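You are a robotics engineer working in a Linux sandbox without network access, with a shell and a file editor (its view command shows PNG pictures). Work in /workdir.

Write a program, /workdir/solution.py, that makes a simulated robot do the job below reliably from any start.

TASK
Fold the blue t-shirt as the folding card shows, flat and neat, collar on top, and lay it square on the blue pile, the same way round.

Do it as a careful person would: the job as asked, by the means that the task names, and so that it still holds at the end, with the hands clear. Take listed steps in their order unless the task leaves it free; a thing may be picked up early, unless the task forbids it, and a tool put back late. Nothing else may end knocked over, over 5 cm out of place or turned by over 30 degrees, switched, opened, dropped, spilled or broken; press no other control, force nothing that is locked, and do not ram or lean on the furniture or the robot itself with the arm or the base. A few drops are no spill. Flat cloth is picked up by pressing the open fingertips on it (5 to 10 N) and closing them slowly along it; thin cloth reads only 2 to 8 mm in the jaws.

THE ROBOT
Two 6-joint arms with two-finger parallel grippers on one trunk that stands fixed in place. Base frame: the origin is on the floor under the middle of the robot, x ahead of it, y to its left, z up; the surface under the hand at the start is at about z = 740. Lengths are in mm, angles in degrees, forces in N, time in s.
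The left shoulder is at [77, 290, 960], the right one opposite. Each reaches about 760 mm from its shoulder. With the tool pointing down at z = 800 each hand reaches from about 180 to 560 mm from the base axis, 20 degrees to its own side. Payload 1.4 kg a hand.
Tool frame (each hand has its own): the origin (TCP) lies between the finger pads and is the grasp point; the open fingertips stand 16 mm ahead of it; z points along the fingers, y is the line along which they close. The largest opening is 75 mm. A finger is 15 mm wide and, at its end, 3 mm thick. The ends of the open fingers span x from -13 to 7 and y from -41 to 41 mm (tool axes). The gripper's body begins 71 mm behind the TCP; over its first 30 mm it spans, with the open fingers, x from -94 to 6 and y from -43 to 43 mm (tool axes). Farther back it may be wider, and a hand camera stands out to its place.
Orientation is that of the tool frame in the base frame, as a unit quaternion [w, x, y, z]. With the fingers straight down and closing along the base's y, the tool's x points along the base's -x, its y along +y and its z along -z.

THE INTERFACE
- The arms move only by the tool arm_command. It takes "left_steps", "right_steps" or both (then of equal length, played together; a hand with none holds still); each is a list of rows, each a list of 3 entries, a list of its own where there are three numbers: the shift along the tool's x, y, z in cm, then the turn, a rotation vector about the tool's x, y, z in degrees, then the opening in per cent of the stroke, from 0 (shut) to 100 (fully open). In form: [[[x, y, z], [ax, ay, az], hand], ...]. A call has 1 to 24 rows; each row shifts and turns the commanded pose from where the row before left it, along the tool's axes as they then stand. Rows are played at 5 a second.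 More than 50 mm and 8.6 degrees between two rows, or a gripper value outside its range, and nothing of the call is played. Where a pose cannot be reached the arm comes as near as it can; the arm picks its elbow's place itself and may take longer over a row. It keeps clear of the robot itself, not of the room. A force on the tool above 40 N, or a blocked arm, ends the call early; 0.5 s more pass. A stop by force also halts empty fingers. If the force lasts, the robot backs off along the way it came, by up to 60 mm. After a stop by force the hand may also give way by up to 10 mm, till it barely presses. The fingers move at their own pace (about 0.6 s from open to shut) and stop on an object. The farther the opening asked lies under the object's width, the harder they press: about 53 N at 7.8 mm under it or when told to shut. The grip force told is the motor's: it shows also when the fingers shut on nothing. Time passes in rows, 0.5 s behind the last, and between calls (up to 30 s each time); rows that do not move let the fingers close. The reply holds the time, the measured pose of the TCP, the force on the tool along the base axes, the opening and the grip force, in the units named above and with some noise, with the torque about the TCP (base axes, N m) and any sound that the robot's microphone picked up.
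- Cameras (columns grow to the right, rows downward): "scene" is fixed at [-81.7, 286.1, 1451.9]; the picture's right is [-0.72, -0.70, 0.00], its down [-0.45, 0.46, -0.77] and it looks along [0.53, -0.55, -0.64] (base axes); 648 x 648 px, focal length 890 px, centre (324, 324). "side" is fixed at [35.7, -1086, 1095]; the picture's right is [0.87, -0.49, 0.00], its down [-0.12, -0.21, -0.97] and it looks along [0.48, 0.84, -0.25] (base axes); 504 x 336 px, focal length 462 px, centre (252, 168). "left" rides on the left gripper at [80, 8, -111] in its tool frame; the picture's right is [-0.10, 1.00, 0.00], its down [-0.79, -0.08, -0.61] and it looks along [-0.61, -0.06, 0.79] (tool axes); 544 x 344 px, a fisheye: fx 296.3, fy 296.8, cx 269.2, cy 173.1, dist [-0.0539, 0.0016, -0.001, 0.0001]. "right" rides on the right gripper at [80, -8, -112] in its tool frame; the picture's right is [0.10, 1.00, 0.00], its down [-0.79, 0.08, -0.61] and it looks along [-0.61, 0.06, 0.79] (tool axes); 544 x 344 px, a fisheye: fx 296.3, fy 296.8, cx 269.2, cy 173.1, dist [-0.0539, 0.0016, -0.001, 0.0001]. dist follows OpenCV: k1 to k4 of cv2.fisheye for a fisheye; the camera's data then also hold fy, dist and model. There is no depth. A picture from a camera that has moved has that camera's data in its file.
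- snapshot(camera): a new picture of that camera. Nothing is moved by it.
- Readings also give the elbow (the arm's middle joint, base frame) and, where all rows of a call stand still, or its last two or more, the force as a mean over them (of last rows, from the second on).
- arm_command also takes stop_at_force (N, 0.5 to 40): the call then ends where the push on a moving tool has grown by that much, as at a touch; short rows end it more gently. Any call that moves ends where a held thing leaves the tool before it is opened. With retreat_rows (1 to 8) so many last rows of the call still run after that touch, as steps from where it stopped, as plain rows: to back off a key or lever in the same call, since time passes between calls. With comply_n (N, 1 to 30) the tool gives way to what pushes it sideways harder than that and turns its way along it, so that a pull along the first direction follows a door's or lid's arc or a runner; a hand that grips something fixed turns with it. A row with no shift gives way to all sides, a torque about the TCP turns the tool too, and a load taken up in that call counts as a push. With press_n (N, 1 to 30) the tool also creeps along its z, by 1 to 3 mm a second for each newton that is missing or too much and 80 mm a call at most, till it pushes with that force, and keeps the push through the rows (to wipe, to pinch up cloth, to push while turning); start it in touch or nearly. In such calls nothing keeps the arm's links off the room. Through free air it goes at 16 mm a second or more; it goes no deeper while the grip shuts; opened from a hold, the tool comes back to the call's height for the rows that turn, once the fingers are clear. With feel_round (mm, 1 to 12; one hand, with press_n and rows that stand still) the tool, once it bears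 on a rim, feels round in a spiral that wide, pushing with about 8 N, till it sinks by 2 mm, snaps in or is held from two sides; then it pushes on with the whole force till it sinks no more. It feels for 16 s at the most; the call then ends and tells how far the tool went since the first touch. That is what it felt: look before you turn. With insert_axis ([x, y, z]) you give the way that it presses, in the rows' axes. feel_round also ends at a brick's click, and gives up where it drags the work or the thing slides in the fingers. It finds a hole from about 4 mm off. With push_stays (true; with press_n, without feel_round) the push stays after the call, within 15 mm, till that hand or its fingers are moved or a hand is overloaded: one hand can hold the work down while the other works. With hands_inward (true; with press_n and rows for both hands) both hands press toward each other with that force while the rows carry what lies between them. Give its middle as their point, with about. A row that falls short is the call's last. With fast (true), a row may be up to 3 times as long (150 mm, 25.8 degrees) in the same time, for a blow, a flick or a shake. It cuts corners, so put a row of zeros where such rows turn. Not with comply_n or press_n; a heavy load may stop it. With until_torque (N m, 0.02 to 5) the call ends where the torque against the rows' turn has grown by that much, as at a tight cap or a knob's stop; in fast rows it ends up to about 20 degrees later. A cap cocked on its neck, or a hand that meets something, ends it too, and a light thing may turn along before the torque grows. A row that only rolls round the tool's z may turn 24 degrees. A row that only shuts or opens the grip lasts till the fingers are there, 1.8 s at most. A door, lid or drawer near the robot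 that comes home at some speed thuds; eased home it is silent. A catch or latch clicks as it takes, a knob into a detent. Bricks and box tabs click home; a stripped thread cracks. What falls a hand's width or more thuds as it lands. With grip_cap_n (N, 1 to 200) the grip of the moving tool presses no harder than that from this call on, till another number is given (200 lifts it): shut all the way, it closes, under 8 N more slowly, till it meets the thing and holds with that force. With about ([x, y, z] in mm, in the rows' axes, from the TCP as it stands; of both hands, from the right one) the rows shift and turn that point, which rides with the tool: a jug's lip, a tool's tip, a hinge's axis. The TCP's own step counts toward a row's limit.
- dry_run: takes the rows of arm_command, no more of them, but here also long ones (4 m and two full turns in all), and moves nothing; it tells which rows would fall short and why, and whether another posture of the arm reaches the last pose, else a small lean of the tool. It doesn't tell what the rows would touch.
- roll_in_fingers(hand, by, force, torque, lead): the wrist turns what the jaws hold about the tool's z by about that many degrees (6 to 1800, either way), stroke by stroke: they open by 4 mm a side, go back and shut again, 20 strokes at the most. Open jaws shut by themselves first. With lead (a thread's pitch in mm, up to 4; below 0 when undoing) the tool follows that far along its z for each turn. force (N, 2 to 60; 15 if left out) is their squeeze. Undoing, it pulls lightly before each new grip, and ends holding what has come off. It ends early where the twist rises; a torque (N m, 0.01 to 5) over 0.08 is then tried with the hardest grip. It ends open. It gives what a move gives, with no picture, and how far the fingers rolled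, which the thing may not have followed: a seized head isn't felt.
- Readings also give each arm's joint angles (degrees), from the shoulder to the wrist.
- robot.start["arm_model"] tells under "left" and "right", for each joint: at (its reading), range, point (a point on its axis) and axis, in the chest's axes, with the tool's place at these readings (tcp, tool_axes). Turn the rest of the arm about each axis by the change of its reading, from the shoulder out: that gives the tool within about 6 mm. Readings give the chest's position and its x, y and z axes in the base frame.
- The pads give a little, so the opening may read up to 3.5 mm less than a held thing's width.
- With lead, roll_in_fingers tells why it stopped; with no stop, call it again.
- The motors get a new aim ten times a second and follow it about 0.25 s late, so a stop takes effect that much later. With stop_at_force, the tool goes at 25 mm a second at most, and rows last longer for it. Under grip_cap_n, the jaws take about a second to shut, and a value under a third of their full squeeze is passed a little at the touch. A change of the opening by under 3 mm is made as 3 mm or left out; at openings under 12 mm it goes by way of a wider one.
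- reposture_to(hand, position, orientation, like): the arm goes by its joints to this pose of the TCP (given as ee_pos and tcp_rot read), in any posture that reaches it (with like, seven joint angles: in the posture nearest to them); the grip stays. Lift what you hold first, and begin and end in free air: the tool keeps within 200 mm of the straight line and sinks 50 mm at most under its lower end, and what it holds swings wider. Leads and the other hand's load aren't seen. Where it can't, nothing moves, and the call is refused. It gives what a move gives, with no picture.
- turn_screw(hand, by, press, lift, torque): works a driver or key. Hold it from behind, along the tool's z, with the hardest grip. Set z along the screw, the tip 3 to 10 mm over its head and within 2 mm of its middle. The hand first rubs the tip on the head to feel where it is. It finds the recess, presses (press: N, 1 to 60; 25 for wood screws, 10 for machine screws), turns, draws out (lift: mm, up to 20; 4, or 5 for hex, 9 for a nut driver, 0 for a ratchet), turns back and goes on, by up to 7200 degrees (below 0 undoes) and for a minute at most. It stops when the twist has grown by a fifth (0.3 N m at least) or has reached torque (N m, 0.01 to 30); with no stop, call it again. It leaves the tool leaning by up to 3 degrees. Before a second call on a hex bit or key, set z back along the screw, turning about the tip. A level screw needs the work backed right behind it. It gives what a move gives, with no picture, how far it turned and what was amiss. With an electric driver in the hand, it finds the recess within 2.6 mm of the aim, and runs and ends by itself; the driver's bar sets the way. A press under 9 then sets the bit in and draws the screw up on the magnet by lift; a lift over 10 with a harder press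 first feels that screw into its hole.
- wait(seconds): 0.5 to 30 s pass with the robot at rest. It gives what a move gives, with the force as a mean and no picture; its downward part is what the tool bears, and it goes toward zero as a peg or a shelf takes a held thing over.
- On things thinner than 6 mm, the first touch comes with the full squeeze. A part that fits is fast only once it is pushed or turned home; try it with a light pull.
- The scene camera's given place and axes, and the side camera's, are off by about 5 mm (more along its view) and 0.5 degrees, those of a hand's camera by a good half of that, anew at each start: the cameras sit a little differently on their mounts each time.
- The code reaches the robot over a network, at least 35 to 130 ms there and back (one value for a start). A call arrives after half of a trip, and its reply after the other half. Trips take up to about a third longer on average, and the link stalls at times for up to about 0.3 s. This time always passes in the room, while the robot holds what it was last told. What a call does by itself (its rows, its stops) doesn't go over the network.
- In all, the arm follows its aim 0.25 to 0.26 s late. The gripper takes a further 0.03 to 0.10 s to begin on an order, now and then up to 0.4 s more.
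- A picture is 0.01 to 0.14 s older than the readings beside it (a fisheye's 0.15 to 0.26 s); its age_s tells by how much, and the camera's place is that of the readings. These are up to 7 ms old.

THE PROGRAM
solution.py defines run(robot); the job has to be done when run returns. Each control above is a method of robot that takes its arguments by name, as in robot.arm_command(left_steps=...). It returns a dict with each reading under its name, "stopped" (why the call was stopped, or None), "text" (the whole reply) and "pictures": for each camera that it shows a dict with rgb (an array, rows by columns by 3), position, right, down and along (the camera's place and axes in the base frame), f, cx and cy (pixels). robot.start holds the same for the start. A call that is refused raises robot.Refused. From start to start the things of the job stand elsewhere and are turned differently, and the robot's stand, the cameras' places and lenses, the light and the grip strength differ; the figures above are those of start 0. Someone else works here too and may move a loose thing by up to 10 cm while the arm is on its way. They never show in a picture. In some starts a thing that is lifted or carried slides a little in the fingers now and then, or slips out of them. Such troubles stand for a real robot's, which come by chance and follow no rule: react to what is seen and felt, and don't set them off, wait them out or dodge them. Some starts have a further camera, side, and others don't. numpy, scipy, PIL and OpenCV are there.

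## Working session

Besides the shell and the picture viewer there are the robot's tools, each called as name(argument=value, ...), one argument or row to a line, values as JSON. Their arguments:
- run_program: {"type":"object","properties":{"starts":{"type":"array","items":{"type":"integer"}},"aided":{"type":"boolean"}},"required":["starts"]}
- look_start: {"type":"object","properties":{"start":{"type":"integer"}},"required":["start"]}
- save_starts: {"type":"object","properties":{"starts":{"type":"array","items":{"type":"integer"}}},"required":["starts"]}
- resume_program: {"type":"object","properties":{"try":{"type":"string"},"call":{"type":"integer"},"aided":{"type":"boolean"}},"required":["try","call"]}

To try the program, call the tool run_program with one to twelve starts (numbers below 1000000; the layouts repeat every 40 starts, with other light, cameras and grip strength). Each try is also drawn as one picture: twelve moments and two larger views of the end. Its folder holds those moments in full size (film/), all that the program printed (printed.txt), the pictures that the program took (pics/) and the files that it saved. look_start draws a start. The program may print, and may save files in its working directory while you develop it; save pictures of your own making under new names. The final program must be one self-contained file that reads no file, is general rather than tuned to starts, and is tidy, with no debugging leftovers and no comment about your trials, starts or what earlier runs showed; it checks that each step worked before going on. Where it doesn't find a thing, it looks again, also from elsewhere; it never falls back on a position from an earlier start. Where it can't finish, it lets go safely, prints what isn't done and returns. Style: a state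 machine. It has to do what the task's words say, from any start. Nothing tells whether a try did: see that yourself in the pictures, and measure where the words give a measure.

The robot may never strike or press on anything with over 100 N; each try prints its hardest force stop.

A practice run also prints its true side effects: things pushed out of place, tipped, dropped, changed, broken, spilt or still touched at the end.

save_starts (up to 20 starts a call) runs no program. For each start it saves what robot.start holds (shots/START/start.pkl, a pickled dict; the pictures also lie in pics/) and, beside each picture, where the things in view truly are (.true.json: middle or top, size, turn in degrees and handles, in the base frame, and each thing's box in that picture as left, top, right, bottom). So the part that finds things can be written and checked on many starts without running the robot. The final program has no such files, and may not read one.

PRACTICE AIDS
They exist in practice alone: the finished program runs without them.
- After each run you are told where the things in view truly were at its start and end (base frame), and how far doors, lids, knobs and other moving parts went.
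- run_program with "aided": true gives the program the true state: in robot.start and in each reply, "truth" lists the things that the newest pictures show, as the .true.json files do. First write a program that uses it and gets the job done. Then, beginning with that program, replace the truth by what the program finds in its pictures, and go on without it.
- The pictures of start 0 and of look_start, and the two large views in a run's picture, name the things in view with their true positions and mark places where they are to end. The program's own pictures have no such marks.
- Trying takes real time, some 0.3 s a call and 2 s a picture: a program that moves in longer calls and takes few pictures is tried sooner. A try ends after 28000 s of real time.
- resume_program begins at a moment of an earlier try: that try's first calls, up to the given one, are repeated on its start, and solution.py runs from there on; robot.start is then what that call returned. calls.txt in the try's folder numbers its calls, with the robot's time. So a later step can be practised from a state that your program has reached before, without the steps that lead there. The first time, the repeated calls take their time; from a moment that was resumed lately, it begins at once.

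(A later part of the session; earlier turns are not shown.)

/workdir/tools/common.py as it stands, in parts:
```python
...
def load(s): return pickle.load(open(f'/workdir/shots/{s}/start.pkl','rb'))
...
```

```bash
cd /workdir && cat prog/b_arms.py
```

```text
# --------------------------------------------------------------------------
# The arms: reach, clearance and motion
# --------------------------------------------------------------------------

SHOULDER = {"left": np.array([60.0, 300.0, 960.0]), "right": np.array([60.0, -300.0, 960.0])}
UPPER_ARM, FOREARM, WRIST, TOOL_LENGTH, TOOL_OFFSET = 264.0, 252.3, 74.0, 166.3, 44.0
FOREARM_BEND = 13.76
FINGERTIP = np.array([0.0, 0.0, 16.0])
FINGERS_DOWN = np.diag([-1.0, 1.0, -1.0])
STIFFNESS = np.array([80, 80, 80, 10, 10, 10]) * 1000.0    # N mm per radian
FRICTION_LAG = np.radians([0.2, 1.0, 0.55, 0.85, 0.6, 1.3])
OPEN, EMPTY = 75.0, 0.9                                    # jaw openings

# Balls that cover a half-open hand (x, y, z in tool axes, radius), and the arm before it.
HAND_BALLS = np.array(
    [[80, 0, -111, 24], [45, 0, -120, 12], [-44, 0, -120, 33], [-44, 0, -155, 33], [-30, 0, -55, 16]]
    + [[x, y, -86, 20] for x in (-78, -44, -10) for y in (-28, 28)] + [[-45, y, -52, 20] for y in (-35, 35)], float)
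RADII = np.r_[[58] * 9, 48, 42, 42, HAND_BALLS[:, 3]]
TRUNK_MIDDLE, TRUNK_HALF = np.array([30.0, 0.0, 835.0]), np.array([130.0, 470.0, 58.0])
CARD_LEAN = np.radians(18)
ANGLE_GRID = np.stack(np.meshgrid(*[np.arange(-3.0, 4.0)] * 3), -1).reshape(-1, 3)

# A point of a hand's path: fingertips, (yaw, tilt, lean), opening, force that the fingertips exert.
NO_FORCE = np.zeros(3)
Way = namedtuple("Way", "tip angles gap force", defaults=(NO_FORCE,))


def between(first, second, share):
    return Way(*(mix(a, b, share) for a, b in zip(first, second)))


def stride(first, second):
    """How many rows at full speed lie between two points of a path."""
    return max(norm(second.tip - first.tip) / 43, norm(np.subtract(second.angles, first.angles)) / 7.5)


def tool_axes(angles):
    """Tool axes for rows of (yaw, tilt, lean); all zero is fingers straight down."""
    yaw, tilt, lean = np.atleast_2d(angles).T
    return Rotation.from_euler("ZXY", np.c_[yaw, lean, -tilt], degrees=True).as_matrix() @ FINGERS_DOWN


def hand_angles(axes):
    yaw, lean, tilt = Rotation.from_matrix(axes @ FINGERS_DOWN).as_euler("ZXY", degrees=True)
    return np.array([yaw, -tilt, lean])


class Card(namedtuple("Card", "foot half_width")):
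    """The folding card: it leans back from its front edge, on whose middle the frame foot lies."""

    def distance(self, points):
        """How far points are from it, below zero inside it."""
        u, v = np.moveaxis(self.foot.local(points), -1, 0)
        front = (points[..., 2] - TABLE) * np.sin(CARD_LEAN) - u * np.cos(CARD_LEAN)
        return box_distance(np.stack([front, abs(v) - self.half_width], -1))


NO_CARD = Card(Frame((2000, 0), 0), 0)


class Posture:
    """An arm's joints (as they read) and links for each of several hand angles at one fingertip place."""

    def __init__(self, hand, tip, angles, offsets):
        self.axes = tool_axes(angles)
        self.tcp = tip - self.axes @ FINGERTIP
        x, z = self.axes[..., 0], self.axes[..., 2]
        wrist = self.tcp - TOOL_LENGTH * z - TOOL_OFFSET * x
        out = unit((wrist - SHOULDER[hand]) * [1, 1, 0])
        across = np.cross(UP, out)
        link = unit(z - dot(z, across)[:, None] * across)
        link_x = np.cross(across, link)
        knuckle, shoulder = wrist - WRIST * link, SHOULDER[hand] + 20 * out
        span = knuckle - shoulder
        self.stretch = norm(span)
        bend = np.arccos(np.clip((self.stretch ** 2 - UPPER_ARM ** 2 - FOREARM ** 2)
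                                 / (2 * UPPER_ARM * FOREARM), -1, 1))
        rise = (np.arctan2(dot(span, out), span[:, 2])
                - np.arctan2(FOREARM * np.sin(bend), UPPER_ARM + FOREARM * np.cos(bend)))
        pitch = np.arctan2(dot(link, out), link[:, 2]) % (2 * np.pi)
        self.joints = np.degrees(np.stack([
            np.arctan2(out[:, 1], out[:, 0]), rise, bend, pitch - rise - bend - np.radians(FOREARM_BEND),
            np.arcsin(np.clip(dot(z, across), -1, 1)),
            np.arctan2(dot(x, np.cross(z, link_x)), dot(x, link_x))], 1)) - offsets
        elbow = shoulder + UPPER_ARM * (np.sin(rise)[:, None] * out + np.cos(rise)[:, None] * UP)
        self.hinges = [(UP, SHOULDER[hand]), (across[0], shoulder[0]), (across[0], elbow[0]),
                       (across[0], knuckle[0]), (np.cross(link[0], across[0]), wrist[0]), (z[0], wrist[0])]
        crook = mix(elbow, knuckle, 0.25) + 45 * np.cross(unit(knuckle - elbow), across)
        arm = ([mix(shoulder, elbow, s) for s in (0.3, 0.5, 0.7, 0.85, 1)]
               + [mix(crook, knuckle, s) for s in (0, 0.25, 0.5, 0.75, 1)] + [wrist, wrist - 60 * link_x])
        gripper = self.tcp[:, None] + np.einsum("nij,mj->nmi", self.axes, HAND_BALLS[:, :3])
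        self.balls = np.concatenate([np.stack(arm, 1), gripper], 1)

    def trouble(self, card, other):
        """By how much each posture oversteps the reach or comes too near to something."""
        limits = 3 * (abs(self.joints[:, 3:]) - [83, 75, 108]).max(1)
        low, radii = self.balls[:, 5:], RADII[5:]
        gaps = [low[..., 2] - TABLE - radii - 6, box_distance(abs(low - TRUNK_MIDDLE) - TRUNK_HALF) - radii - 16,
                self.card_gaps(card)]
        if other is not None:
            gaps.append((norm(self.balls[:, :, None] - other) - RADII[:, None] - RADII).min(-1) - 24)
        return np.max([self.stretch - 499, 170 - self.stretch, limits] + [-g.min(1) for g in gaps], 0)

    def card_gaps(self, card):
        """The room that each ball has to spare before it comes too near to the card."""
        return card.distance(self.balls) - RADII - 14

    def jacobian(self):
        return np.array([np.r_[np.cross(axis, self.tcp[0] - point), axis] for axis, point in self.hinges]).T


class Arms:
    """Plays fingertip paths, allowing for the joints' give and for what their readings are off by."""

    PARKED = {"left": np.array([300.0, 330.0, 910.0]), "right": np.array([290.0, -310.0, 910.0])}

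    def __init__(self, robot):
        self.robot = robot
        self.reading = robot.start
        self.card = NO_CARD
        self.offsets = {hand: np.zeros(6) for hand in HANDS}  # true joint angles less those read
        self.drift = {hand: np.zeros(6) for hand in HANDS}    # which way each joint last went
        self.trim = {hand: np.zeros(3) for hand in HANDS}     # what the aim is found to miss by
        self.aim = {hand: self.read(hand) for hand in HANDS}
        self.way = {hand: self.felt(hand) for hand in HANDS}

    def read(self, hand):
        w, x, y, z = self.reading[hand + "_tcp_rot"]
        return np.array(self.reading[hand + "_ee_pos"], float), Rotation.from_quat([x, y, z, w]).as_matrix()

    def gap(self, hand):
        return self.reading[hand + "_finger_gap"]

    def force(self, hand):
        return np.array(self.reading[hand + "_ft_force"], float)

    def levers(self, hand):
        """How a degree at each joint turns and shifts the tool, in its own axes."""
        tcp, axes = self.read(hand)
        jacobian = self.posture(hand, tcp + axes @ FINGERTIP, hand_angles(axes)).jacobian()
        return np.vstack([axes.T @ jacobian[3:], axes.T @ np.radians(jacobian[:3])])

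    def felt(self, hand):
        """Where a hand is, by its readings."""
        (tcp, axes), error = self.read(hand), self.levers(hand) @ self.offsets[hand]
        tcp, axes = tcp + axes @ error[3:], axes @ turn(error[:3])
        return Way(tcp + axes @ FINGERTIP, hand_angles(axes), self.gap(hand))

    def posture(self, hand, tip, angles):
        return Posture(hand, tip, angles, self.offsets[hand])

    def reachable(self, hand, tip, wanted, weights=(1, 1, 1), near=None, other=None):
        """The hand angles nearest to those wanted that the arm can take, and the trouble left."""
        wanted = np.array(wanted, float)
        if near is None or abs(wanted - near).max() < 15:
            trouble = self.posture(hand, tip, wanted).trouble(self.card, other)[0]
            if trouble <= 0:
                return wanted, trouble
        best = wanted if near is None else near
        for step in (25, 10, 4, 1.5) if near is None else (4, 4, 1.5):
            angles = best + ANGLE_GRID * step
            troubles = self.posture(hand, tip, angles).trouble(self.card, other)
            choice = (norm((angles - wanted) * weights) + 6 * np.maximum(troubles, 0)).argmin()
            best, trouble = angles[choice], troubles[choice]
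        return best, trouble

    def settle(self, hands, axes=(1, 1, 1)):
        """Take what the hands miss their places by out of the moves that follow."""
        for hand in hands:
            self.trim[hand] = self.trim[hand] + np.clip(self.way[hand].tip - self.felt(hand).tip, -12, 12) * axes

    def travel(self, goals, weights=(1, 1, 1)):
        """Go straight to the goals (hand: Way) through free air, starting and ending gently."""
        ends, count = {}, 0
        for hand, goal in goals.items():
            self.trim[hand] = np.zeros(3)
            goal = goal._replace(angles=self.reachable(hand, goal.tip, goal.angles, weights)[0])
            if stride(self.way[hand], goal) > 0.1 or abs(goal.gap - self.way[hand].gap) > 2:
                ends[hand], count = goal, max(count, int(1.3 * stride(self.way[hand], goal)) + 2)
        return not ends or self.move({hand: [between(self.way[hand], end, mix(share, ease(share), 0.5))
                                             for share in shares(count)] for hand, end in ends.items()})

    def parked(self, hand):
        return Way(self.PARKED[hand], (0, 0, 0), OPEN)

    def move(self, paths, weights=(1, 1, 1)):
        """Follow paths (hand: list of Way, equally long).  False if that was cut short."""
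        hands = sorted(paths, key=SIDE.get)
        aims, starts = [], [self.way[hand] for hand in hands]
        for ends in zip(*(paths[hand] for hand in hands)):
            for share in shares(int(max(map(stride, starts, ends))) + 1):
                aim = {}
                for hand, start, end in zip(hands, starts, ends):
                    aim[hand] = self.plan(hand, between(start, end, share), weights, mind_other=hand == hands[-1])
                aims.append(aim)
            starts = ends
        return self.play(aims)

    def plan(self, hand, way, weights, mind_other):
        """The pose to command for the next point of a path."""
        last, other = self.way[hand], self.way[OTHER[hand]]
        balls = self.posture(OTHER[hand], other.tip, other.angles).balls[0] if mind_other else None
        angles = self.reachable(hand, way.tip, way.angles, weights, last.angles, balls)[0]
        posture = self.posture(hand, way.tip, angles)
        moved = posture.joints[0] - self.posture(hand, last.tip, last.angles).joints[0]
        self.drift[hand] = np.clip(self.drift[hand] + moved / 0.7, -1, 1)
        jacobian = posture.jacobian()
        lead = jacobian @ (self.drift[hand] * FRICTION_LAG + way.force @ jacobian[:3] / STIFFNESS
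                           - np.radians(self.offsets[hand]))
        self.way[hand] = way._replace(angles=angles)
        return (posture.tcp[0] + lead[:3] + self.trim[hand],
                turn(np.degrees(lead[3:])) @ posture.axes[0], float(way.gap))

    def rows(self, aims):
        """Rows of arm_command that lead through the aims, and the aim that each belongs to."""
        rows, poses, at = [], [], dict(self.aim)
        for index, aim in enumerate(aims):
            steps = {hand: (goal[0] - at[hand][0], turn_between(at[hand][1], goal[1])) for hand, goal in aim.items()}
            count = int(np.ceil(max(max(norm(shift) / 49, norm(spin) / 8.5, 1) for shift, spin in steps.values())))
            for _ in range(count):
                row = {}
                for hand, (shift, spin) in steps.items():
                    tcp, axes = at[hand]
                    row[hand] = [(axes.T @ shift / count / 10).tolist(), (spin / count).tolist(),
                                 float(np.clip(100 * aim[hand][2] / OPEN, 0, 100))]
                    at[hand] = tcp + shift / count, axes @ turn(spin / count)
                rows.append(row)
                poses.append((index, dict(at)))
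        return rows, poses

    def play(self, aims):
        while aims:
            rows, poses = self.rows(aims)
            count = int(np.ceil(len(rows) / np.ceil(len(rows) / 24)))
            self.reading = self.robot.arm_command(
                **{hand + "_steps": [row[hand] for row in rows[:count]] for hand in aims[0]})
            stop = self.reading["stopped"]
            short = dict(re.findall(r"(left|right) hand out of reach[^\n]*?row (\d+)", self.reading["text"]))
            cut = [int(row) for row in list(short.values()) + re.findall(r"in row (\d+)", stop or "")]
            played = min(cut + [count])
            index, self.aim = poses[played - 1]
            for hand in aims[0] if stop else short:
                self.aim[hand] = self.read(hand)
            holding = all(self.gap(hand) > EMPTY for hand in aims[0])
            if stop and not ("left the tool" in stop and holding):
                self.way.update({hand: self.felt(hand)._replace(gap=aims[index][hand][2]) for hand in aims[0]})
                return False
            unfinished = not cut and played < len(poses) and poses[played][0] == index
            aims = aims[index if unfinished else index + 1:]
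        return True
```

```bash
cd /workdir && for r in 036 037 038; do echo == $r; tools/seq.sh $r | sed -e 's/ [0-9]*: .*\[[0-9]*!\]//' ; done; cat tools/seq.sh tools/mk.sh; cat tools/top.py
```

```text
== 036
241 
250 
255 
266 
271 
273 
278 
295 
306 
313 
335 
353 
== 037
249 neck [86 4 2] corners [[-117 -74] [71 -85] [79 94] [-120 84]] top 43
253 neck [102 22 2] corners [[90 -68] [87 100] [-123 92] [-115 -62]] top 42
256 neck [60 -6 2] corners [[62 -92] [83 87] [-121 82] [-107 -71]] top 44
259 neck [97 2 2] corners [[-111 -77] [78 -105] [91 89] [-103 71]] top 37
260 neck [108 -10 2] corners [[108 -64] [88 78] [-153 89] [-136 -83]] top 34
262 neck [92 4 2] corners [[69 -102] [72 92] [-111 79] [-120 -66]] top 41
276 neck [103 -2 2] corners [[103 -83] [88 88] [-107 64] [-98 -82]] top 37
277 neck [103 -37 2] corners [[74 -122] [85 125] [-88 87] [-116 -80]] top 36
279 neck [84 14 2] corners [[71 -86] [81 94] [-118 88] [-131 -60]] top 34
281 neck [108 14 2] corners [[99 -84] [108 94] [-104 96] [-113 -76]] top 49
375 neck [94 -5 4] corners [[93 -86] [84 106] [-106 79] [-100 -82]] top 37
393 neck [93 6 2] corners [[-108 -79] [90 -95] [80 96] [-118 68]] top 36
== 038
13 neck [89 4 2] corners [[90 -68] [77 95] [-123 72] [-104 -75]] top 46
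14 neck [97 -2 2] corners [[-106 -74] [88 -92] [81 95] [-109 69]] top 42
16 neck [90 -1 2] corners [[80 -82] [74 89] [-117 81] [-112 -70]] top 44
22 neck [80 -1 3] corners [[84 -110] [111 77] [-85 78] [-104 -72]] top 36
33 neck [93 3 3] corners [[-106 -87] [88 -97] [74 89] [-110 69]] top 40
55 neck [95 -21 2] corners [[87 -99] [94 77] [-117 72] [-102 -81]] top 44
62 neck [98 -2 2] corners [[91 -92] [92 87] [-122 60] [-106 -83]] top 45
206 neck [82 -9 5] corners [[59 -97] [83 91] [-109 81] [-115 -74]] top 40
220 neck [78 17 2] corners [[67 -74] [61 104] [-151 73] [-130 -83]] top 36
233 neck [93 -2 2] corners [[-103 -77] [80 -99] [89 86] [-111 68]] top 40
277 neck [92 -9 6] corners [[-111 -70] [82 -97] [84 89] [-107 80]] top 34
281 neck [106 16 2] corners [[98 -83] [102 97] [-101 93] [-105 -70]] top 37
#!/bin/bash
# seq.sh run : the states of each try
cd /workdir; for d in $(ls -d runs/$1_start* | sort -t t -k3 -n); do s=${d##*start}; echo "$s $(grep VARIANT $d/log.txt | cut -c9-): $(grep '^==' $d/log.txt | awk '{print $2}' | grep -v -E 'inspect_(shirt|bundle)|survey|draw_near|find_pile|pick_up|carry_to' | sed 's/fold_//;s/_bundle//;s/_on_pile//;s/inspect_pile/ip/' | uniq -c | awk '{printf "%s%s ",$2,($1>1?"x"$1:"")}') $(grep -E 'GIVEUP|CRASH' $d/log.txt) [$(grep -c '^ !' $d/log.txt)!] $(grep 'T FINAL' $d/log.txt | tail -1 | cut -c10- | sed 's/own.*neck/neck/;s/, / /g')"; done
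#!/bin/bash
# mk.sh [variant file]: dev build;  mk.sh final: the plain program
cd /workdir; if [ "$1" = final ]; then cat prog/[a-d]_*.py > solution.py; else cat prog/[a-d]_*.py prog/z_dev.py $1 > solution.py; fi; python3 -m py_compile solution.py
# top.py out run:start[:k] ... : rectified views of the laid shirt (right half from the 2nd hand view, left half from the first)
import sys; sys.path.insert(0,'/workdir/tools'); from dv import *
ims=[]; K=float(os.environ.get('K',1.0)); N=int(os.environ.get('N',4))
for a in sys.argv[2:]:
    run,s,k=(a.split(':')+['-1'])[:3]; st=states(run,s); idx=[i for i,x in enumerate(st) if x[1]['name']=='inspect_pile']
    if not idx or int(k)>=len(idx): continue
    i=idx[int(k)]; n,d=st[i]; J=restore(d['job']); err=restore(d['eyes'])['error']; P=J['pile']
    vs=[mkview(f,c,err) for _,c,f in pics(run,s,n,st[i+1][0] if i+1<len(st) else 999) if 'inspect_pile' in f and c in HANDS][:2]
    uu,vv=np.meshgrid(np.arange(150,-150,-1/K),np.arange(140,-140,-1/K),indexing='ij'); cells=P.place(np.dstack([uu,vv])); acc=[]
    for v in vs:
        px=v.pixels(np.dstack([cells,np.full(uu.shape,P.origin[2]+15)])); im=cv2.remap(v.lens['rgb'][:,:,::-1].copy(),px[...,0],px[...,1],cv2.INTER_CUBIC).astype(np.float32)
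        acc.append((np.clip(im*min(2.5,205/np.percentile(im.max(2),85)),0,255),v.sample(v.shown,cells,P.origin[2]+15),P.local(v.origin)[1]))
    acc.sort(key=lambda t:-t[2]); useL=np.where(acc[0][1]&acc[1][1],vv>0,acc[0][1]); im=np.ascontiguousarray(np.where(useL[...,None],acc[0][0],acc[1][0]).astype(np.uint8))
    px=lambda q:np.c_[(140-q[:,1])*K,(150-q[:,0])*K].round().astype(np.int32)
    T=vs[-1].lens['truth']; B=Frame(T[2]['centre'],T[2]['yaw']+90) if 2 in T else P
    cv2.polylines(im,[px(P.local(B.place(np.array([(-114.5,-94.5),(114.5,-94.5),(114.5,94.5),(-114.5,94.5)]))))],1,(0,255,255))
    if 'shirt' in T:
        for p in px(P.local(np.array(T['shirt']['corners']+[T['shirt']['neck']]))): cv2.drawMarker(im,tuple(map(int,p)),(0,0,255),cv2.MARKER_CROSS,7)
    cv2.putText(im,a,(3,13),0,.45,(0,0,0),1); ims.append(im)
grid([ims[i:i+N] for i in range(0,len(ims),N)],sys.argv[1])
```

```bash
cd /workdir && cat prog/z_dev.py; cat var/v35.py; ls runs/039_start285 runs/039_start285/pics | head -80; diff prog_036/d_job.py prog/d_job.py | grep -E '^[<>] [A-Z_, ]+ =' 
```

```text
# ======================= development wrapper =======================
import os, sys, pickle, time, traceback
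np.set_printoptions(precision=1, suppress=True, linewidth=220)
LOG=open('log.txt','a') if 'runs' in os.getcwd() else sys.stdout
def log(*a): print(re.sub(r' +',' ',' '.join(str(x) for x in a).replace('. ',' ').replace('.]',']')).replace('[ ','['),file=LOG,flush=True)
START=int(re.findall(r'start(\d+)',os.getcwd())[-1]); SAVE='runs' in os.getcwd()
class Spy:
    def __init__(s,robot): s.robot=robot; s.start=robot.start; s.Refused=robot.Refused; s.n=0; s.tag='first'; s.truth={}; s.see(robot.start); s.t0=time.time(); s.time=0
    def see(s,r):
        for t in r.get('truth') or []:
            if 'neck' in t: s.truth['shirt']=t
            elif 'folded' in t['name']: s.truth[int(round((t['centre'][2]-750)/21))]=t
    def arm_command(s,**k):
        r=s.robot.arm_command(**k); s.n+=1; s.time=r['time_s']; return r
    def snapshot(s,camera,tag=None):
        r=s.robot.snapshot(camera=camera); s.n+=1; s.see(r)
        if SAVE: pickle.dump(dict(r['pictures'][camera],truth=dict(s.truth)),open('p_%s_%s_%03d.pkl'%(tag or s.tag,camera,s.n),'wb'))
        return r
def cloth_in(F,tag):
    t=SPY.truth.get('shirt')
    if not t: return
    f=lambda p:np.r_[F.local(np.array(p,float)),p[2]-F.origin[2]].round().astype(int).tolist()
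    log('  T',tag,'own',[f(p) for p in t['own_corners']],'neck',f(t['neck']),'corners',[f(p)[:2] for p in t['corners']],'top',round(t['top_z']-F.origin[2]))
def true_pile():
    t=SPY.truth.get(2); return t and Frame(t['centre'],t['yaw']+90,802)
_play=Arms.play
def play(s,aims):
    who=[f.name for f in traceback.extract_stack()[:-1] if f.name not in('move','<lambda>','play','<dictcomp>','carry','take','take_through')][-1]; hands=list(aims[0]); ok=_play(s,aims); r=s.reading
    o=' #%d %s t%.0f'%(SPY.n,who,r['time_s'])
    for h in hands:
        w=s.way[h]; f=s.felt(h); o+=' | %s %s A%s e%s r%s F%s g%.1f'%(h[0],w.tip.round(),np.round(w.angles),(f.tip-w.tip).round(),(f.angles-w.angles).round(),np.round(r[h+'_ft_force']),s.gap(h))
    log(o,'' if ok else 'CUT'); return ok
Arms.play=play
_cmd=Spy.arm_command
def cmd(s,**k):
    r=_cmd(s,**k)
    for l in r['text'].split('\n'):
        if 'out of reach' in l or l.startswith('stopped'): log('  !',l[:200])
    return r
Spy.arm_command=cmd
_shift=Hands.edge_shift
def shift(s,hand,*a):
    tag=SPY.tag; SPY.tag='hover'; v=_shift(s,hand,*a); SPY.tag=tag; log('  shift',hand,v); return v
Hands.edge_shift=shift
_search=TopMap.search
def search(s,*a):
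    f,sc=_search(s,*a); log('  search',f.origin[:2],round(f.angle),'%.2f'%sc); return f,sc
TopMap.search=search
def hanging(s,tag):
    SPY.snapshot('scene',tag); P=true_pile()
    if P: cloth_in(P,tag); log('  tips',[np.r_[P.local(s.arms.felt(h).tip),s.arms.felt(h).tip[2]-802].round() for h in HANDS])
_take=Job.take_through
def take(s,poses):
    ok=_take(s,poses)
    if SPY.tag=='lay_on_pile': hanging(s,'lay'); log('  landing',s.pile.local(s.top.origin))
    if SPY.tag=='carry_to_pile': hanging(s,'hang')
    return ok
Job.take_through=take
def report(job,name):
    if name=='survey': log('  errors',*job.eyes.error.values(),'edge',job.table_edge and (job.table_edge.origin[:2],job.table_edge.angle),'strain',job.shirt and round(job.strain(job.shirt)),'card',job.arms.card.foot.origin[:2],job.arms.card.foot.angle,job.arms.card.half_width,job.shirt and round(job.cuff_room(job.shirt)))
    if name in('survey','inspect_shirt') and job.shirt: log('  shirt',job.shirt.origin[:2],round(job.shirt.angle,1),job.folded,job.widths,getattr(job,'stray',None)); cloth_in(job.shirt,name)
    if name=='inspect_bundle': log('  bundle',job.bundle.origin[:2],round(job.bundle.angle,1),job.size); cloth_in(job.bundle,name)
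    P=true_pile()
    if name in('survey','find_pile') and job.pile: log('  pile',job.pile.origin[:2],round(job.pile.angle,1),'ERR',P and (P.local(job.pile.origin),round(job.pile.angle-P.angle,1)))
    if name=='inspect_pile' and job.top: log('  print',job.pile.local(job.top.origin).round(),round(job.top.angle-job.pile.angle,1),'neck',job.pile.local(job.top(110,0)).round(),'over',*OVER[-1:])
    if name=='inspect_pile' and P: cloth_in(P,'FINAL'); log('  piles',[(SPY.truth[k]['centre'],SPY.truth[k]['yaw']) for k in(2,1,0) if k in SPY.truth])
OVER=[]; _over=overhangs
def overhangs(*a):
    r=_over(*a); OVER.append(np.round(r)); return r
RESUME=None; STOP=None
def variant(): pass
def run(robot):
    global SPY
    SPY=Spy(robot); job=Job(SPY); name='survey'; variant()
    if RESUME:
        run_,call=RESUME[START]; d=pickle.load(open('/workdir/runs/%s_start%d/s_%03d.pkl'%(run_,START,call),'rb')); SPY.n=call; SPY.truth=d['truth']; name=d['name']
        for o,k in((job,'job'),(job.arms,'arms'),(job.eyes,'eyes')): o.__dict__.update(restore(d[k]))
    try:
        while name:
            if SAVE: pickle.dump(dict(name=name,truth=SPY.truth,job=store(job,'arms','eyes','hands','hold'),arms=store(job.arms,'robot'),eyes=store(job.eyes,'robot','arms')),open('s_%03d.pkl'%SPY.n,'wb'))
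            SPY.tag=name; log('==',name,'call',SPY.n,'t%.0f real%.0f'%(SPY.time,time.time()-SPY.t0)); nxt=getattr(job,name)(); report(job,name)
            name=nxt and nxt.__name__
            if STOP and name in STOP.split(): break
    except (GiveUp,robot.Refused) as reason: log('GIVEUP',reason); job.hands.let_go()
    except Exception: log('CRASH',traceback.format_exc())
    job.arms.travel({hand:job.arms.parked(hand) for hand in HANDS}); log('END t%.0f real%.0f'%(SPY.time,time.time()-SPY.t0),job.left_to_do)
    for c in('scene','side'):
        if c in robot.start['pictures']: SPY.snapshot(c,'end')
def store(o,*skip):
    f=lambda v:('Frame',v.origin,v.angle) if isinstance(v,Frame) else ('Card',v.foot.origin,v.foot.angle,v.half_width) if isinstance(v,Card) else ('Way',tuple(v)) if isinstance(v,Way) else {k:f(x) for k,x in v.items()} if type(v) is dict else v
    return {k:f(v) for k,v in o.__dict__.items() if k not in skip}
def restore(v):
    if type(v) is dict: return {k:restore(x) for k,x in v.items()}
    if type(v) is tuple and len(v) and isinstance(v[0],str): return Frame(v[1],v[2],v[1][2]) if v[0]=='Frame' else Card(Frame(v[1],v[2]),v[3]) if v[0]=='Card' else Way(*v[1]) if v[0]=='Way' else v
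    return v
_pinch=Hands.pinch
def pinch(s,grips,stuff,*a):
    _let=s.let_go
    def shots():
        if len(grips)>1:
            for h in grips: SPY.snapshot(h,'held')
    s.let_go=lambda *a:(shots(),_let(*a))
    try: r=_pinch(s,grips,stuff,*a)
    finally: del s.let_go
    if r: shots()
    return r
Hands.pinch=pinch
def variant(): log('VARIANT',0)
runs/039_start285:
calls.txt
film
film.png
log.txt
p_carry_to_pile_right_117.pkl
p_carry_to_pile_scene_116.pkl
p_end_scene_129.pkl
p_end_side_130.pkl
p_find_pile_right_100.pkl
p_find_pile_right_102.pkl
p_find_pile_scene_098.pkl
p_hang_scene_115.pkl
p_held_left_056.pkl
p_held_left_111.pkl
p_held_right_057.pkl
p_held_right_112.pkl
p_hover_left_036.pkl
p_hover_left_049.pkl
p_hover_left_105.pkl
p_hover_right_023.pkl
p_hover_right_050.pkl
p_hover_right_106.pkl
p_inspect_bundle_left_062.pkl
p_inspect_bundle_left_073.pkl
p_inspect_bundle_left_084.pkl
p_inspect_bundle_left_095.pkl
p_inspect_bundle_right_063.pkl
p_inspect_bundle_right_074.pkl
p_inspect_bundle_right_085.pkl
p_inspect_bundle_right_096.pkl
p_inspect_bundle_scene_064.pkl
p_inspect_bundle_scene_075.pkl
p_inspect_bundle_scene_086.pkl
p_inspect_bundle_scene_097.pkl
p_inspect_pile_right_125.pkl
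p_inspect_pile_right_127.pkl
p_inspect_pile_scene_123.pkl
p_inspect_shirt_left_018.pkl
p_inspect_shirt_left_031.pkl
p_inspect_shirt_left_044.pkl
p_inspect_shirt_right_019.pkl
p_inspect_shirt_right_032.pkl
p_inspect_shirt_right_045.pkl
p_inspect_shirt_scene_020.pkl
p_inspect_shirt_scene_033.pkl
p_inspect_shirt_scene_046.pkl
p_lay_scene_120.pkl
p_survey_left_002.pkl
p_survey_left_007.pkl
p_survey_right_003.pkl
p_survey_right_008.pkl
p_survey_scene_004.pkl
pics
printed.txt
s_000.pkl
s_008.pkl
s_016.pkl
s_020.pkl
s_029.pkl
s_033.pkl
s_042.pkl
s_046.pkl
s_060.pkl
s_064.pkl
s_071.pkl
s_075.pkl
s_082.pkl
s_086.pkl
s_093.pkl
s_097.pkl
s_102.pkl
s_113.pkl
s_117.pkl
s_121.pkl
solution.py

runs/039_start285/pics:
000_left.json
000_left.png
< ALL_LAYERS = Stuff(25, 1, 10.0, 0.5, 3.0)
> ALL_LAYERS = Stuff(25, 1, 11.5, 0.5, 3.9)
> HEM_SPOT, SLEEVE_SPOT = (30.0, 130.0), (325.0, 200.0)
< HEM_DEPTH, HEM_OPENING, HEM_END, HEM_HEIGHT = 41.0, 36.0, 414.0, 33.0
> HEM_INSET, HEM_DEPTH, HEM_OPENING, HEM_END, HEM_HEIGHT = 15.0, 41.0, 36.0, 414.0, 33.0
< FOLD_INSET, FOLD_DEPTH, FOLD_OPENING = 24.0, 34.0, 58.0
> FOLD_INSET, FOLD_DEPTH, FOLD_OPENING = 26.0, 40.0, 60.0
< FAR_END, NEAR_END, DIP = np.array([122.0, 7.0]), np.array([-87.0, -3.0]), 38.0
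> FAR_END, NEAR_END, DIP = np.array([122.0, 7.0]), np.array([-83.0, -3.0]), 43.0
```

```bash
cd /workdir && python3 - <<'E'
import pickle,json
d=pickle.load(open('runs/039_start285/p_end_scene_129.pkl','rb'))
print(json.dumps(d['truth']['shirt'])); print(json.dumps(d['truth'][2]))
E
ls runs/039_start285/pics | tail -12; ls runs/039_start285/film; cat runs/039_start285/printed.txt | tail -5; tail -5 runs/039_start285/calls.txt | cut -c1-200
```

```text
{"name": "blue t-shirt", "centre": [374.0, -341.0, 819.0], "corners": [[464.0, -432.0, 818.0], [480.0, -270.0, 807.0], [300.0, -258.0, 816.0], [277.0, -404.0, 825.0]], "top_z": 846.0, "own_corners": [[487.0, -330.0, 804.0], [466.0, -390.0, 806.0], [410.0, -286.0, 816.0], [403.0, -365.0, 823.0]], "lies_open": 0.23, "neck": [469.0, -365.0, 813.0]}
{"name": "folded blue t-shirt", "centre": [390.0, -341.0, 792.0], "size": [189.0, 229.0, 21.0], "yaw": -94.0, "tilt": 0, "foot_top_z": [782.0, 802.0]}
145_scene.json
145_scene.png
149_scene.json
149_scene.png
151_right.json
151_right.png
153_right.json
153_right.png
155_scene.json
155_scene.png
156_side.json
156_side.png
00_0s.png
01_23s.png
02_37s.png
03_55s.png
04_78s.png
05_97s.png
06_109s.png
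07_135s.png
08_166s.png
09_188s.png
10_202s.png
11_218s.png
126 216.7 s arm_command
127 216.7 s snapshot
128 218.3 s arm_command
129 218.3 s snapshot
130 218.4 s snapshot
```

View /workdir/runs/039_start285/film.png

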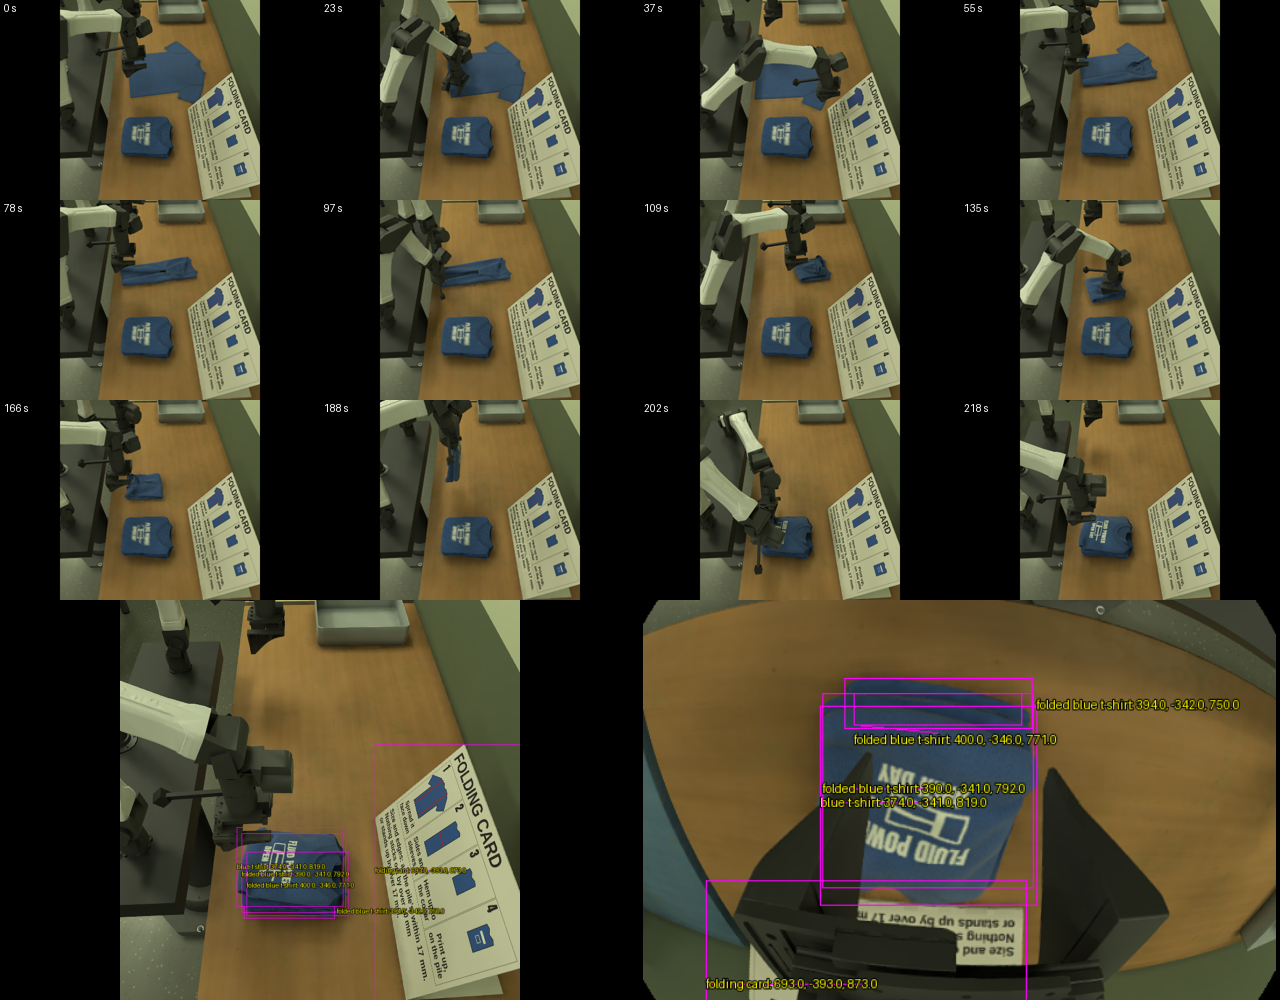

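```bash
cd /workdir && sed -n '/== carry_to_pile/,$p' runs/039_start319/log.txt | grep -v -E 'travel|piles' | cut -c1-230 | head -60
```

```text
== carry_to_pile call 114 t197 real1765
 #115 carry_to_pile t202 | r [467 -491 1046] A[79 12 -20] e[-4 6 -3] r[1 1 1] F[-5 4 -4] g6.7 | l [465 -370 1055] A[-61 106 -4] e[-6 -4 -6] r[-1 -1 -0] F[-4 6 -0] g4.8 
 T hang own [[68, 60, 54], [62, -45, 57], [86, 51, 109], [108, -47, 117]] neck [102, -8, 47] corners [[39, -69], [103, -95], [110, 78], [51, 80]] top 266
 tips [array([90., 74., 247]), array([98., -37., 241])]
== lay_on_pile call 118 t202 real1844
 #120 lay_on_pile t212 | r [267 -504 822] A[72 -2 14] e[-2 10 -0] r[1 3 1] F[-1 1 3] g6.5 | l [256 -383 822] A[-88 58 6] e[4 -3 14] r[1 2 1] F[-1 5 2] g4.6 
 T lay own [[25, 94, 13], [46, -40, 9], [13, 48, 13], [20, -35, 27]] neck [70, 3, 2] corners [[-101, -82], [65, -89], [56, 102], [-133, 79]] top 46
 tips [array([-109., 55., 34]), array([-101., -53., 20])]
 landing [-20 6]
 #122 release t214 | r [263 -544 902] A[68 -6 14] e[6 -1 -2] r[1 0 -1] F[1 0 -2] g35.8 | l [252 -343 902] A[-88 58 6] e[2 -6 10] r[0 2 2] F[1 -5 1] g35.8 
== inspect_pile call 122 t214 real2031
 print [-22 1] 0.5 neck [88 2] over [11 9 24]
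 T FINAL own [[27, 94, 12], [47, -40, 8], [15, 49, 12], [22, -35, 27]] neck [70, 2, 2] corners [[-128, -75], [66, -90], [58, 101], [-142, 81]] top 42
== square_up call 128 t224 real2050
 #130 push t226 | r [363 -445 842] A[-2 0 0] e[-9 3 -1] r[-1 -2 1] F[-0 -1 1] g74.6 
 #131 bear t228 | r [363 -445 808] A[-2 0 0] e[-0 -0 1] r[-1 0 -0] F[0 -0 4] g74.9 
 #132 bear t230 | r [363 -445 808] A[-2 0 0] e[-0 -0 -2] r[-1 -0 -0] F[-2 1 8] g74.9 
 #133 bear t231 | r [363 -445 808] A[-2 0 0] e[-0 -0 -3] r[-1 -0 -0] F[-2 0 10] g74.9 
 #134 push t233 | r [389 -447 808] A[-2 0 0] e[-18 1 -3] r[-2 -4 0] F[-10 1 10] g74.6 
 #135 push t234 | r [389 -447 808] A[-2 0 0] e[-0 -2 -4] r[-2 -3 -0] F[-8 2 9] g74.6 
 #136 let_go t236 | r [389 -447 878] A[-2 0 0] e[13 -5 1] r[-2 1 -2] F[-1 0 -1] g74.6 
== inspect_pile call 136 t236 real2166
 print [-15 -0] -0.1 neck [95 -0] over [10 10 22]
 T FINAL own [[31, 93, 8], [51, -40, 6], [18, 49, 6], [26, -38, 21]] neck [78, 0, 2] corners [[-125, -77], [73, -91], [63, 99], [-141, 79]] top 43
== square_up call 142 t241 real2179
 #144 push t244 | r [369 -447 842] A[-2 0 0] e[-8 1 0] r[-1 -2 -0] F[0 0 2] g74.6 
 #145 bear t246 | r [369 -447 808] A[-2 0 0] e[-1 -2 0] r[-1 -0 -1] F[-0 0 3] g74.6 
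 #146 bear t248 | r [369 -447 808] A[-2 0 0] e[-1 -2 -2] r[-1 -0 -1] F[-0 -0 7] g74.9 
 #147 bear t249 | r [369 -447 808] A[-2 0 0] e[-1 -2 -3] r[-1 -0 -1] F[0 -1 11] g74.9 
 #148 push t251 | r [389 -447 808] A[-2 0 0] e[-17 -1 -3] r[-2 -3 -0] F[-10 0 10] g74.6 
 #149 push t252 | r [389 -447 808] A[-2 0 0] e[-7 -1 -4] r[-2 -4 -0] F[-8 1 9] g74.9 
 #150 let_go t254 | r [389 -447 878] A[-2 0 0] e[18 -6 4] r[-1 2 -2] F[-0 1 -0] g74.6 
== inspect_pile call 150 t254 real2270
 print [-14 0] 0.1 neck [96 0] over [10 8 22]
 T FINAL own [[31, 94, 8], [52, -41, 7], [18, 49, 6], [27, -39, 20]] neck [79, 0, 2] corners [[-124, -77], [75, -91], [64, 99], [-140, 78]] top 43
== square_up call 156 t259 real2281
 #158 push t262 | r [370 -446 842] A[-2 0 0] e[-9 -2 0] r[-1 -2 -0] F[-1 -1 1] g74.6 
 #159 bear t264 | r [370 -446 808] A[-2 0 0] e[-2 -4 1] r[-1 -0 -1] F[-1 -2 4] g74.6 
 #160 bear t266 | r [370 -446 808] A[-2 0 0] e[-2 -3 -2] r[-1 -0 -1] F[-2 0 7] g74.9 
 #161 bear t267 | r [370 -446 808] A[-2 0 0] e[-2 -3 -3] r[-1 -0 -1] F[-0 -1 10] g74.9 
 #162 push t270 | r [389 -447 808] A[-2 0 0] e[-17 -2 -4] r[-1 -3 -1] F[-8 0 11] g74.9 
 #163 push t270 | r [389 -447 808] A[-2 0 0] e[-11 -1 -4] r[-1 -5 -1] F[-10 -1 10] g74.9 
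 #164 let_go t272 | r [389 -447 878] A[-2 0 0] e[18 -3 3] r[-1 1 -2] F[0 -0 -2] g74.6 
== inspect_pile call 164 t272 real2363
 print [-13 2] 1.0 neck [97 4] over [13 8 22]
 T FINAL own [[31, 94, 8], [53, -40, 8], [19, 49, 6], [28, -39, 19]] neck [79, 1, 2] corners [[-123, -78], [76, -91], [65, 99], [-140, 78]] top 43
== square_up call 170 t277 real2373
 #172 push t280 | r [372 -444 842] A[-1 0 0] e[-8 1 2] r[-1 -2 -0] F[0 -1 1] g74.6 
 #173 bear t282 | r [372 -444 808] A[-1 0 0] e[-1 -2 -0] r[-1 -0 -1] F[-1 0 4] g74.6 
 #174 bear t284 | r [372 -444 808] A[-1 0 0] e[-1 -2 -2] r[-1 -0 -1] F[-1 0 7] g74.6 
 #175 bear t285 | r [372 -444 808] A[-1 0 0] e[-1 -2 -4] r[-1 -0 -1] F[-3 0 10] g74.6 
 #176 push t288 | r [389 -448 808] A[-2 0 0] e[-14 1 -4] r[-1 -3 0] F[-8 3 9] g74.6 
 #177 push t288 | r [389 -448 808] A[-2 0 0] e[-11 1 -3] r[-2 -5 0] F[-10 1 10] g74.6 
 #178 let_go t290 | r [389 -448 878] A[-2 0 0] e[17 -6 5] r[-2 1 -2] F[0 -1 -1] g74.6 
== inspect_pile call 178 t290 real2457
 print [-12 2] 0.8 neck [98 3] over [14 9 21]
 T FINAL own [[31, 94, 8], [53, -41, 8], [18, 49, 6], [27, -40, 20]] neck [79, 0, 2] corners [[-124, -78], [76, -91], [64, 99], [-140, 78]] top 43
END t298 real2470 []
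```

```bash
cd /workdir && cat tools/sides.sh; tools/sides.sh 039 | cut -c1-200 | head -40
```

```text
#!/bin/bash
cd /workdir; for r in $@; do for d in runs/${r}_start*; do l=$d/log.txt; s=${d##*start}; echo "$(grep VARIANT $l | cut -c9- | tr ' ' /) L$((s%40)) $s $(grep '^ shirt' $l | tail -1 | sed 's/.*{//;s/array//g;s/[(),}]//g;s/-\?1://g;s/\.[0-9]*//g') $(grep 'T inspect_shirt' $l | tail -1 | sed 's/.*own //;s/ neck.*top/ top/;s/, / /g')"; done; done | sort -k1,1 -s
0 L5 285  [78 77]  [74 96] None [[1 -71 20] [-3 53 7] [346 -73 14] [345 6 24]] top 35
0 L10 290  [80  89]  [58 84] None [[13 -47 22] [3 67 16] [334 -68 15] [340 63 16]] top 30
0 L14 294  [73 84]  [75 90] None [[10 -64 11] [15 61 7] [362 -71 19] [359 54 17]] top 30
0 L19 299  [72 81]  [75 84] None [[14 -65 7] [19 54 13] [353 -72 26] [360 60 12]] top 32
0 L20 300  [80 77]  [66 80] None [[9 -52 23] [-12 63 10] [329 -74 25] [343 59 19]] top 30
0 L22 302  [79 76]  [64 86] None [[32 -47 22] [9 44 8] [341 -75 21] [361 49 18]] top 30
0 L23 303  [75 88]  [75 86] None [[3 -55 7] [12 59 6] [346 -70 15] [346 51 7]] top 29
0 L27 307  [68 78]  [72 85] None [[15 -50 7] [22 53 23] [366 -84 19] [358 64 8]] top 31
0 L28 308  [72 80]  [73 85] None [[11 -64 9] [15 55 18] [340 -75 25] [351 47 13]] top 28
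0 L32 312  [88 84]  [77 88 ] None [[17 -73 19] [1 66 8] [348 -63 14] [354 69 13]] top 30
0 L39 319  [82 84]  [77  87] None [[12 -67 7] [15 61 6] [343 -67 20] [348 53 15]] top 26
0 L1 321  [73 83]  [70 74] None [[8 -74 19] [16 54 7] [355 -90 16] [324 45 14]] top 32
```

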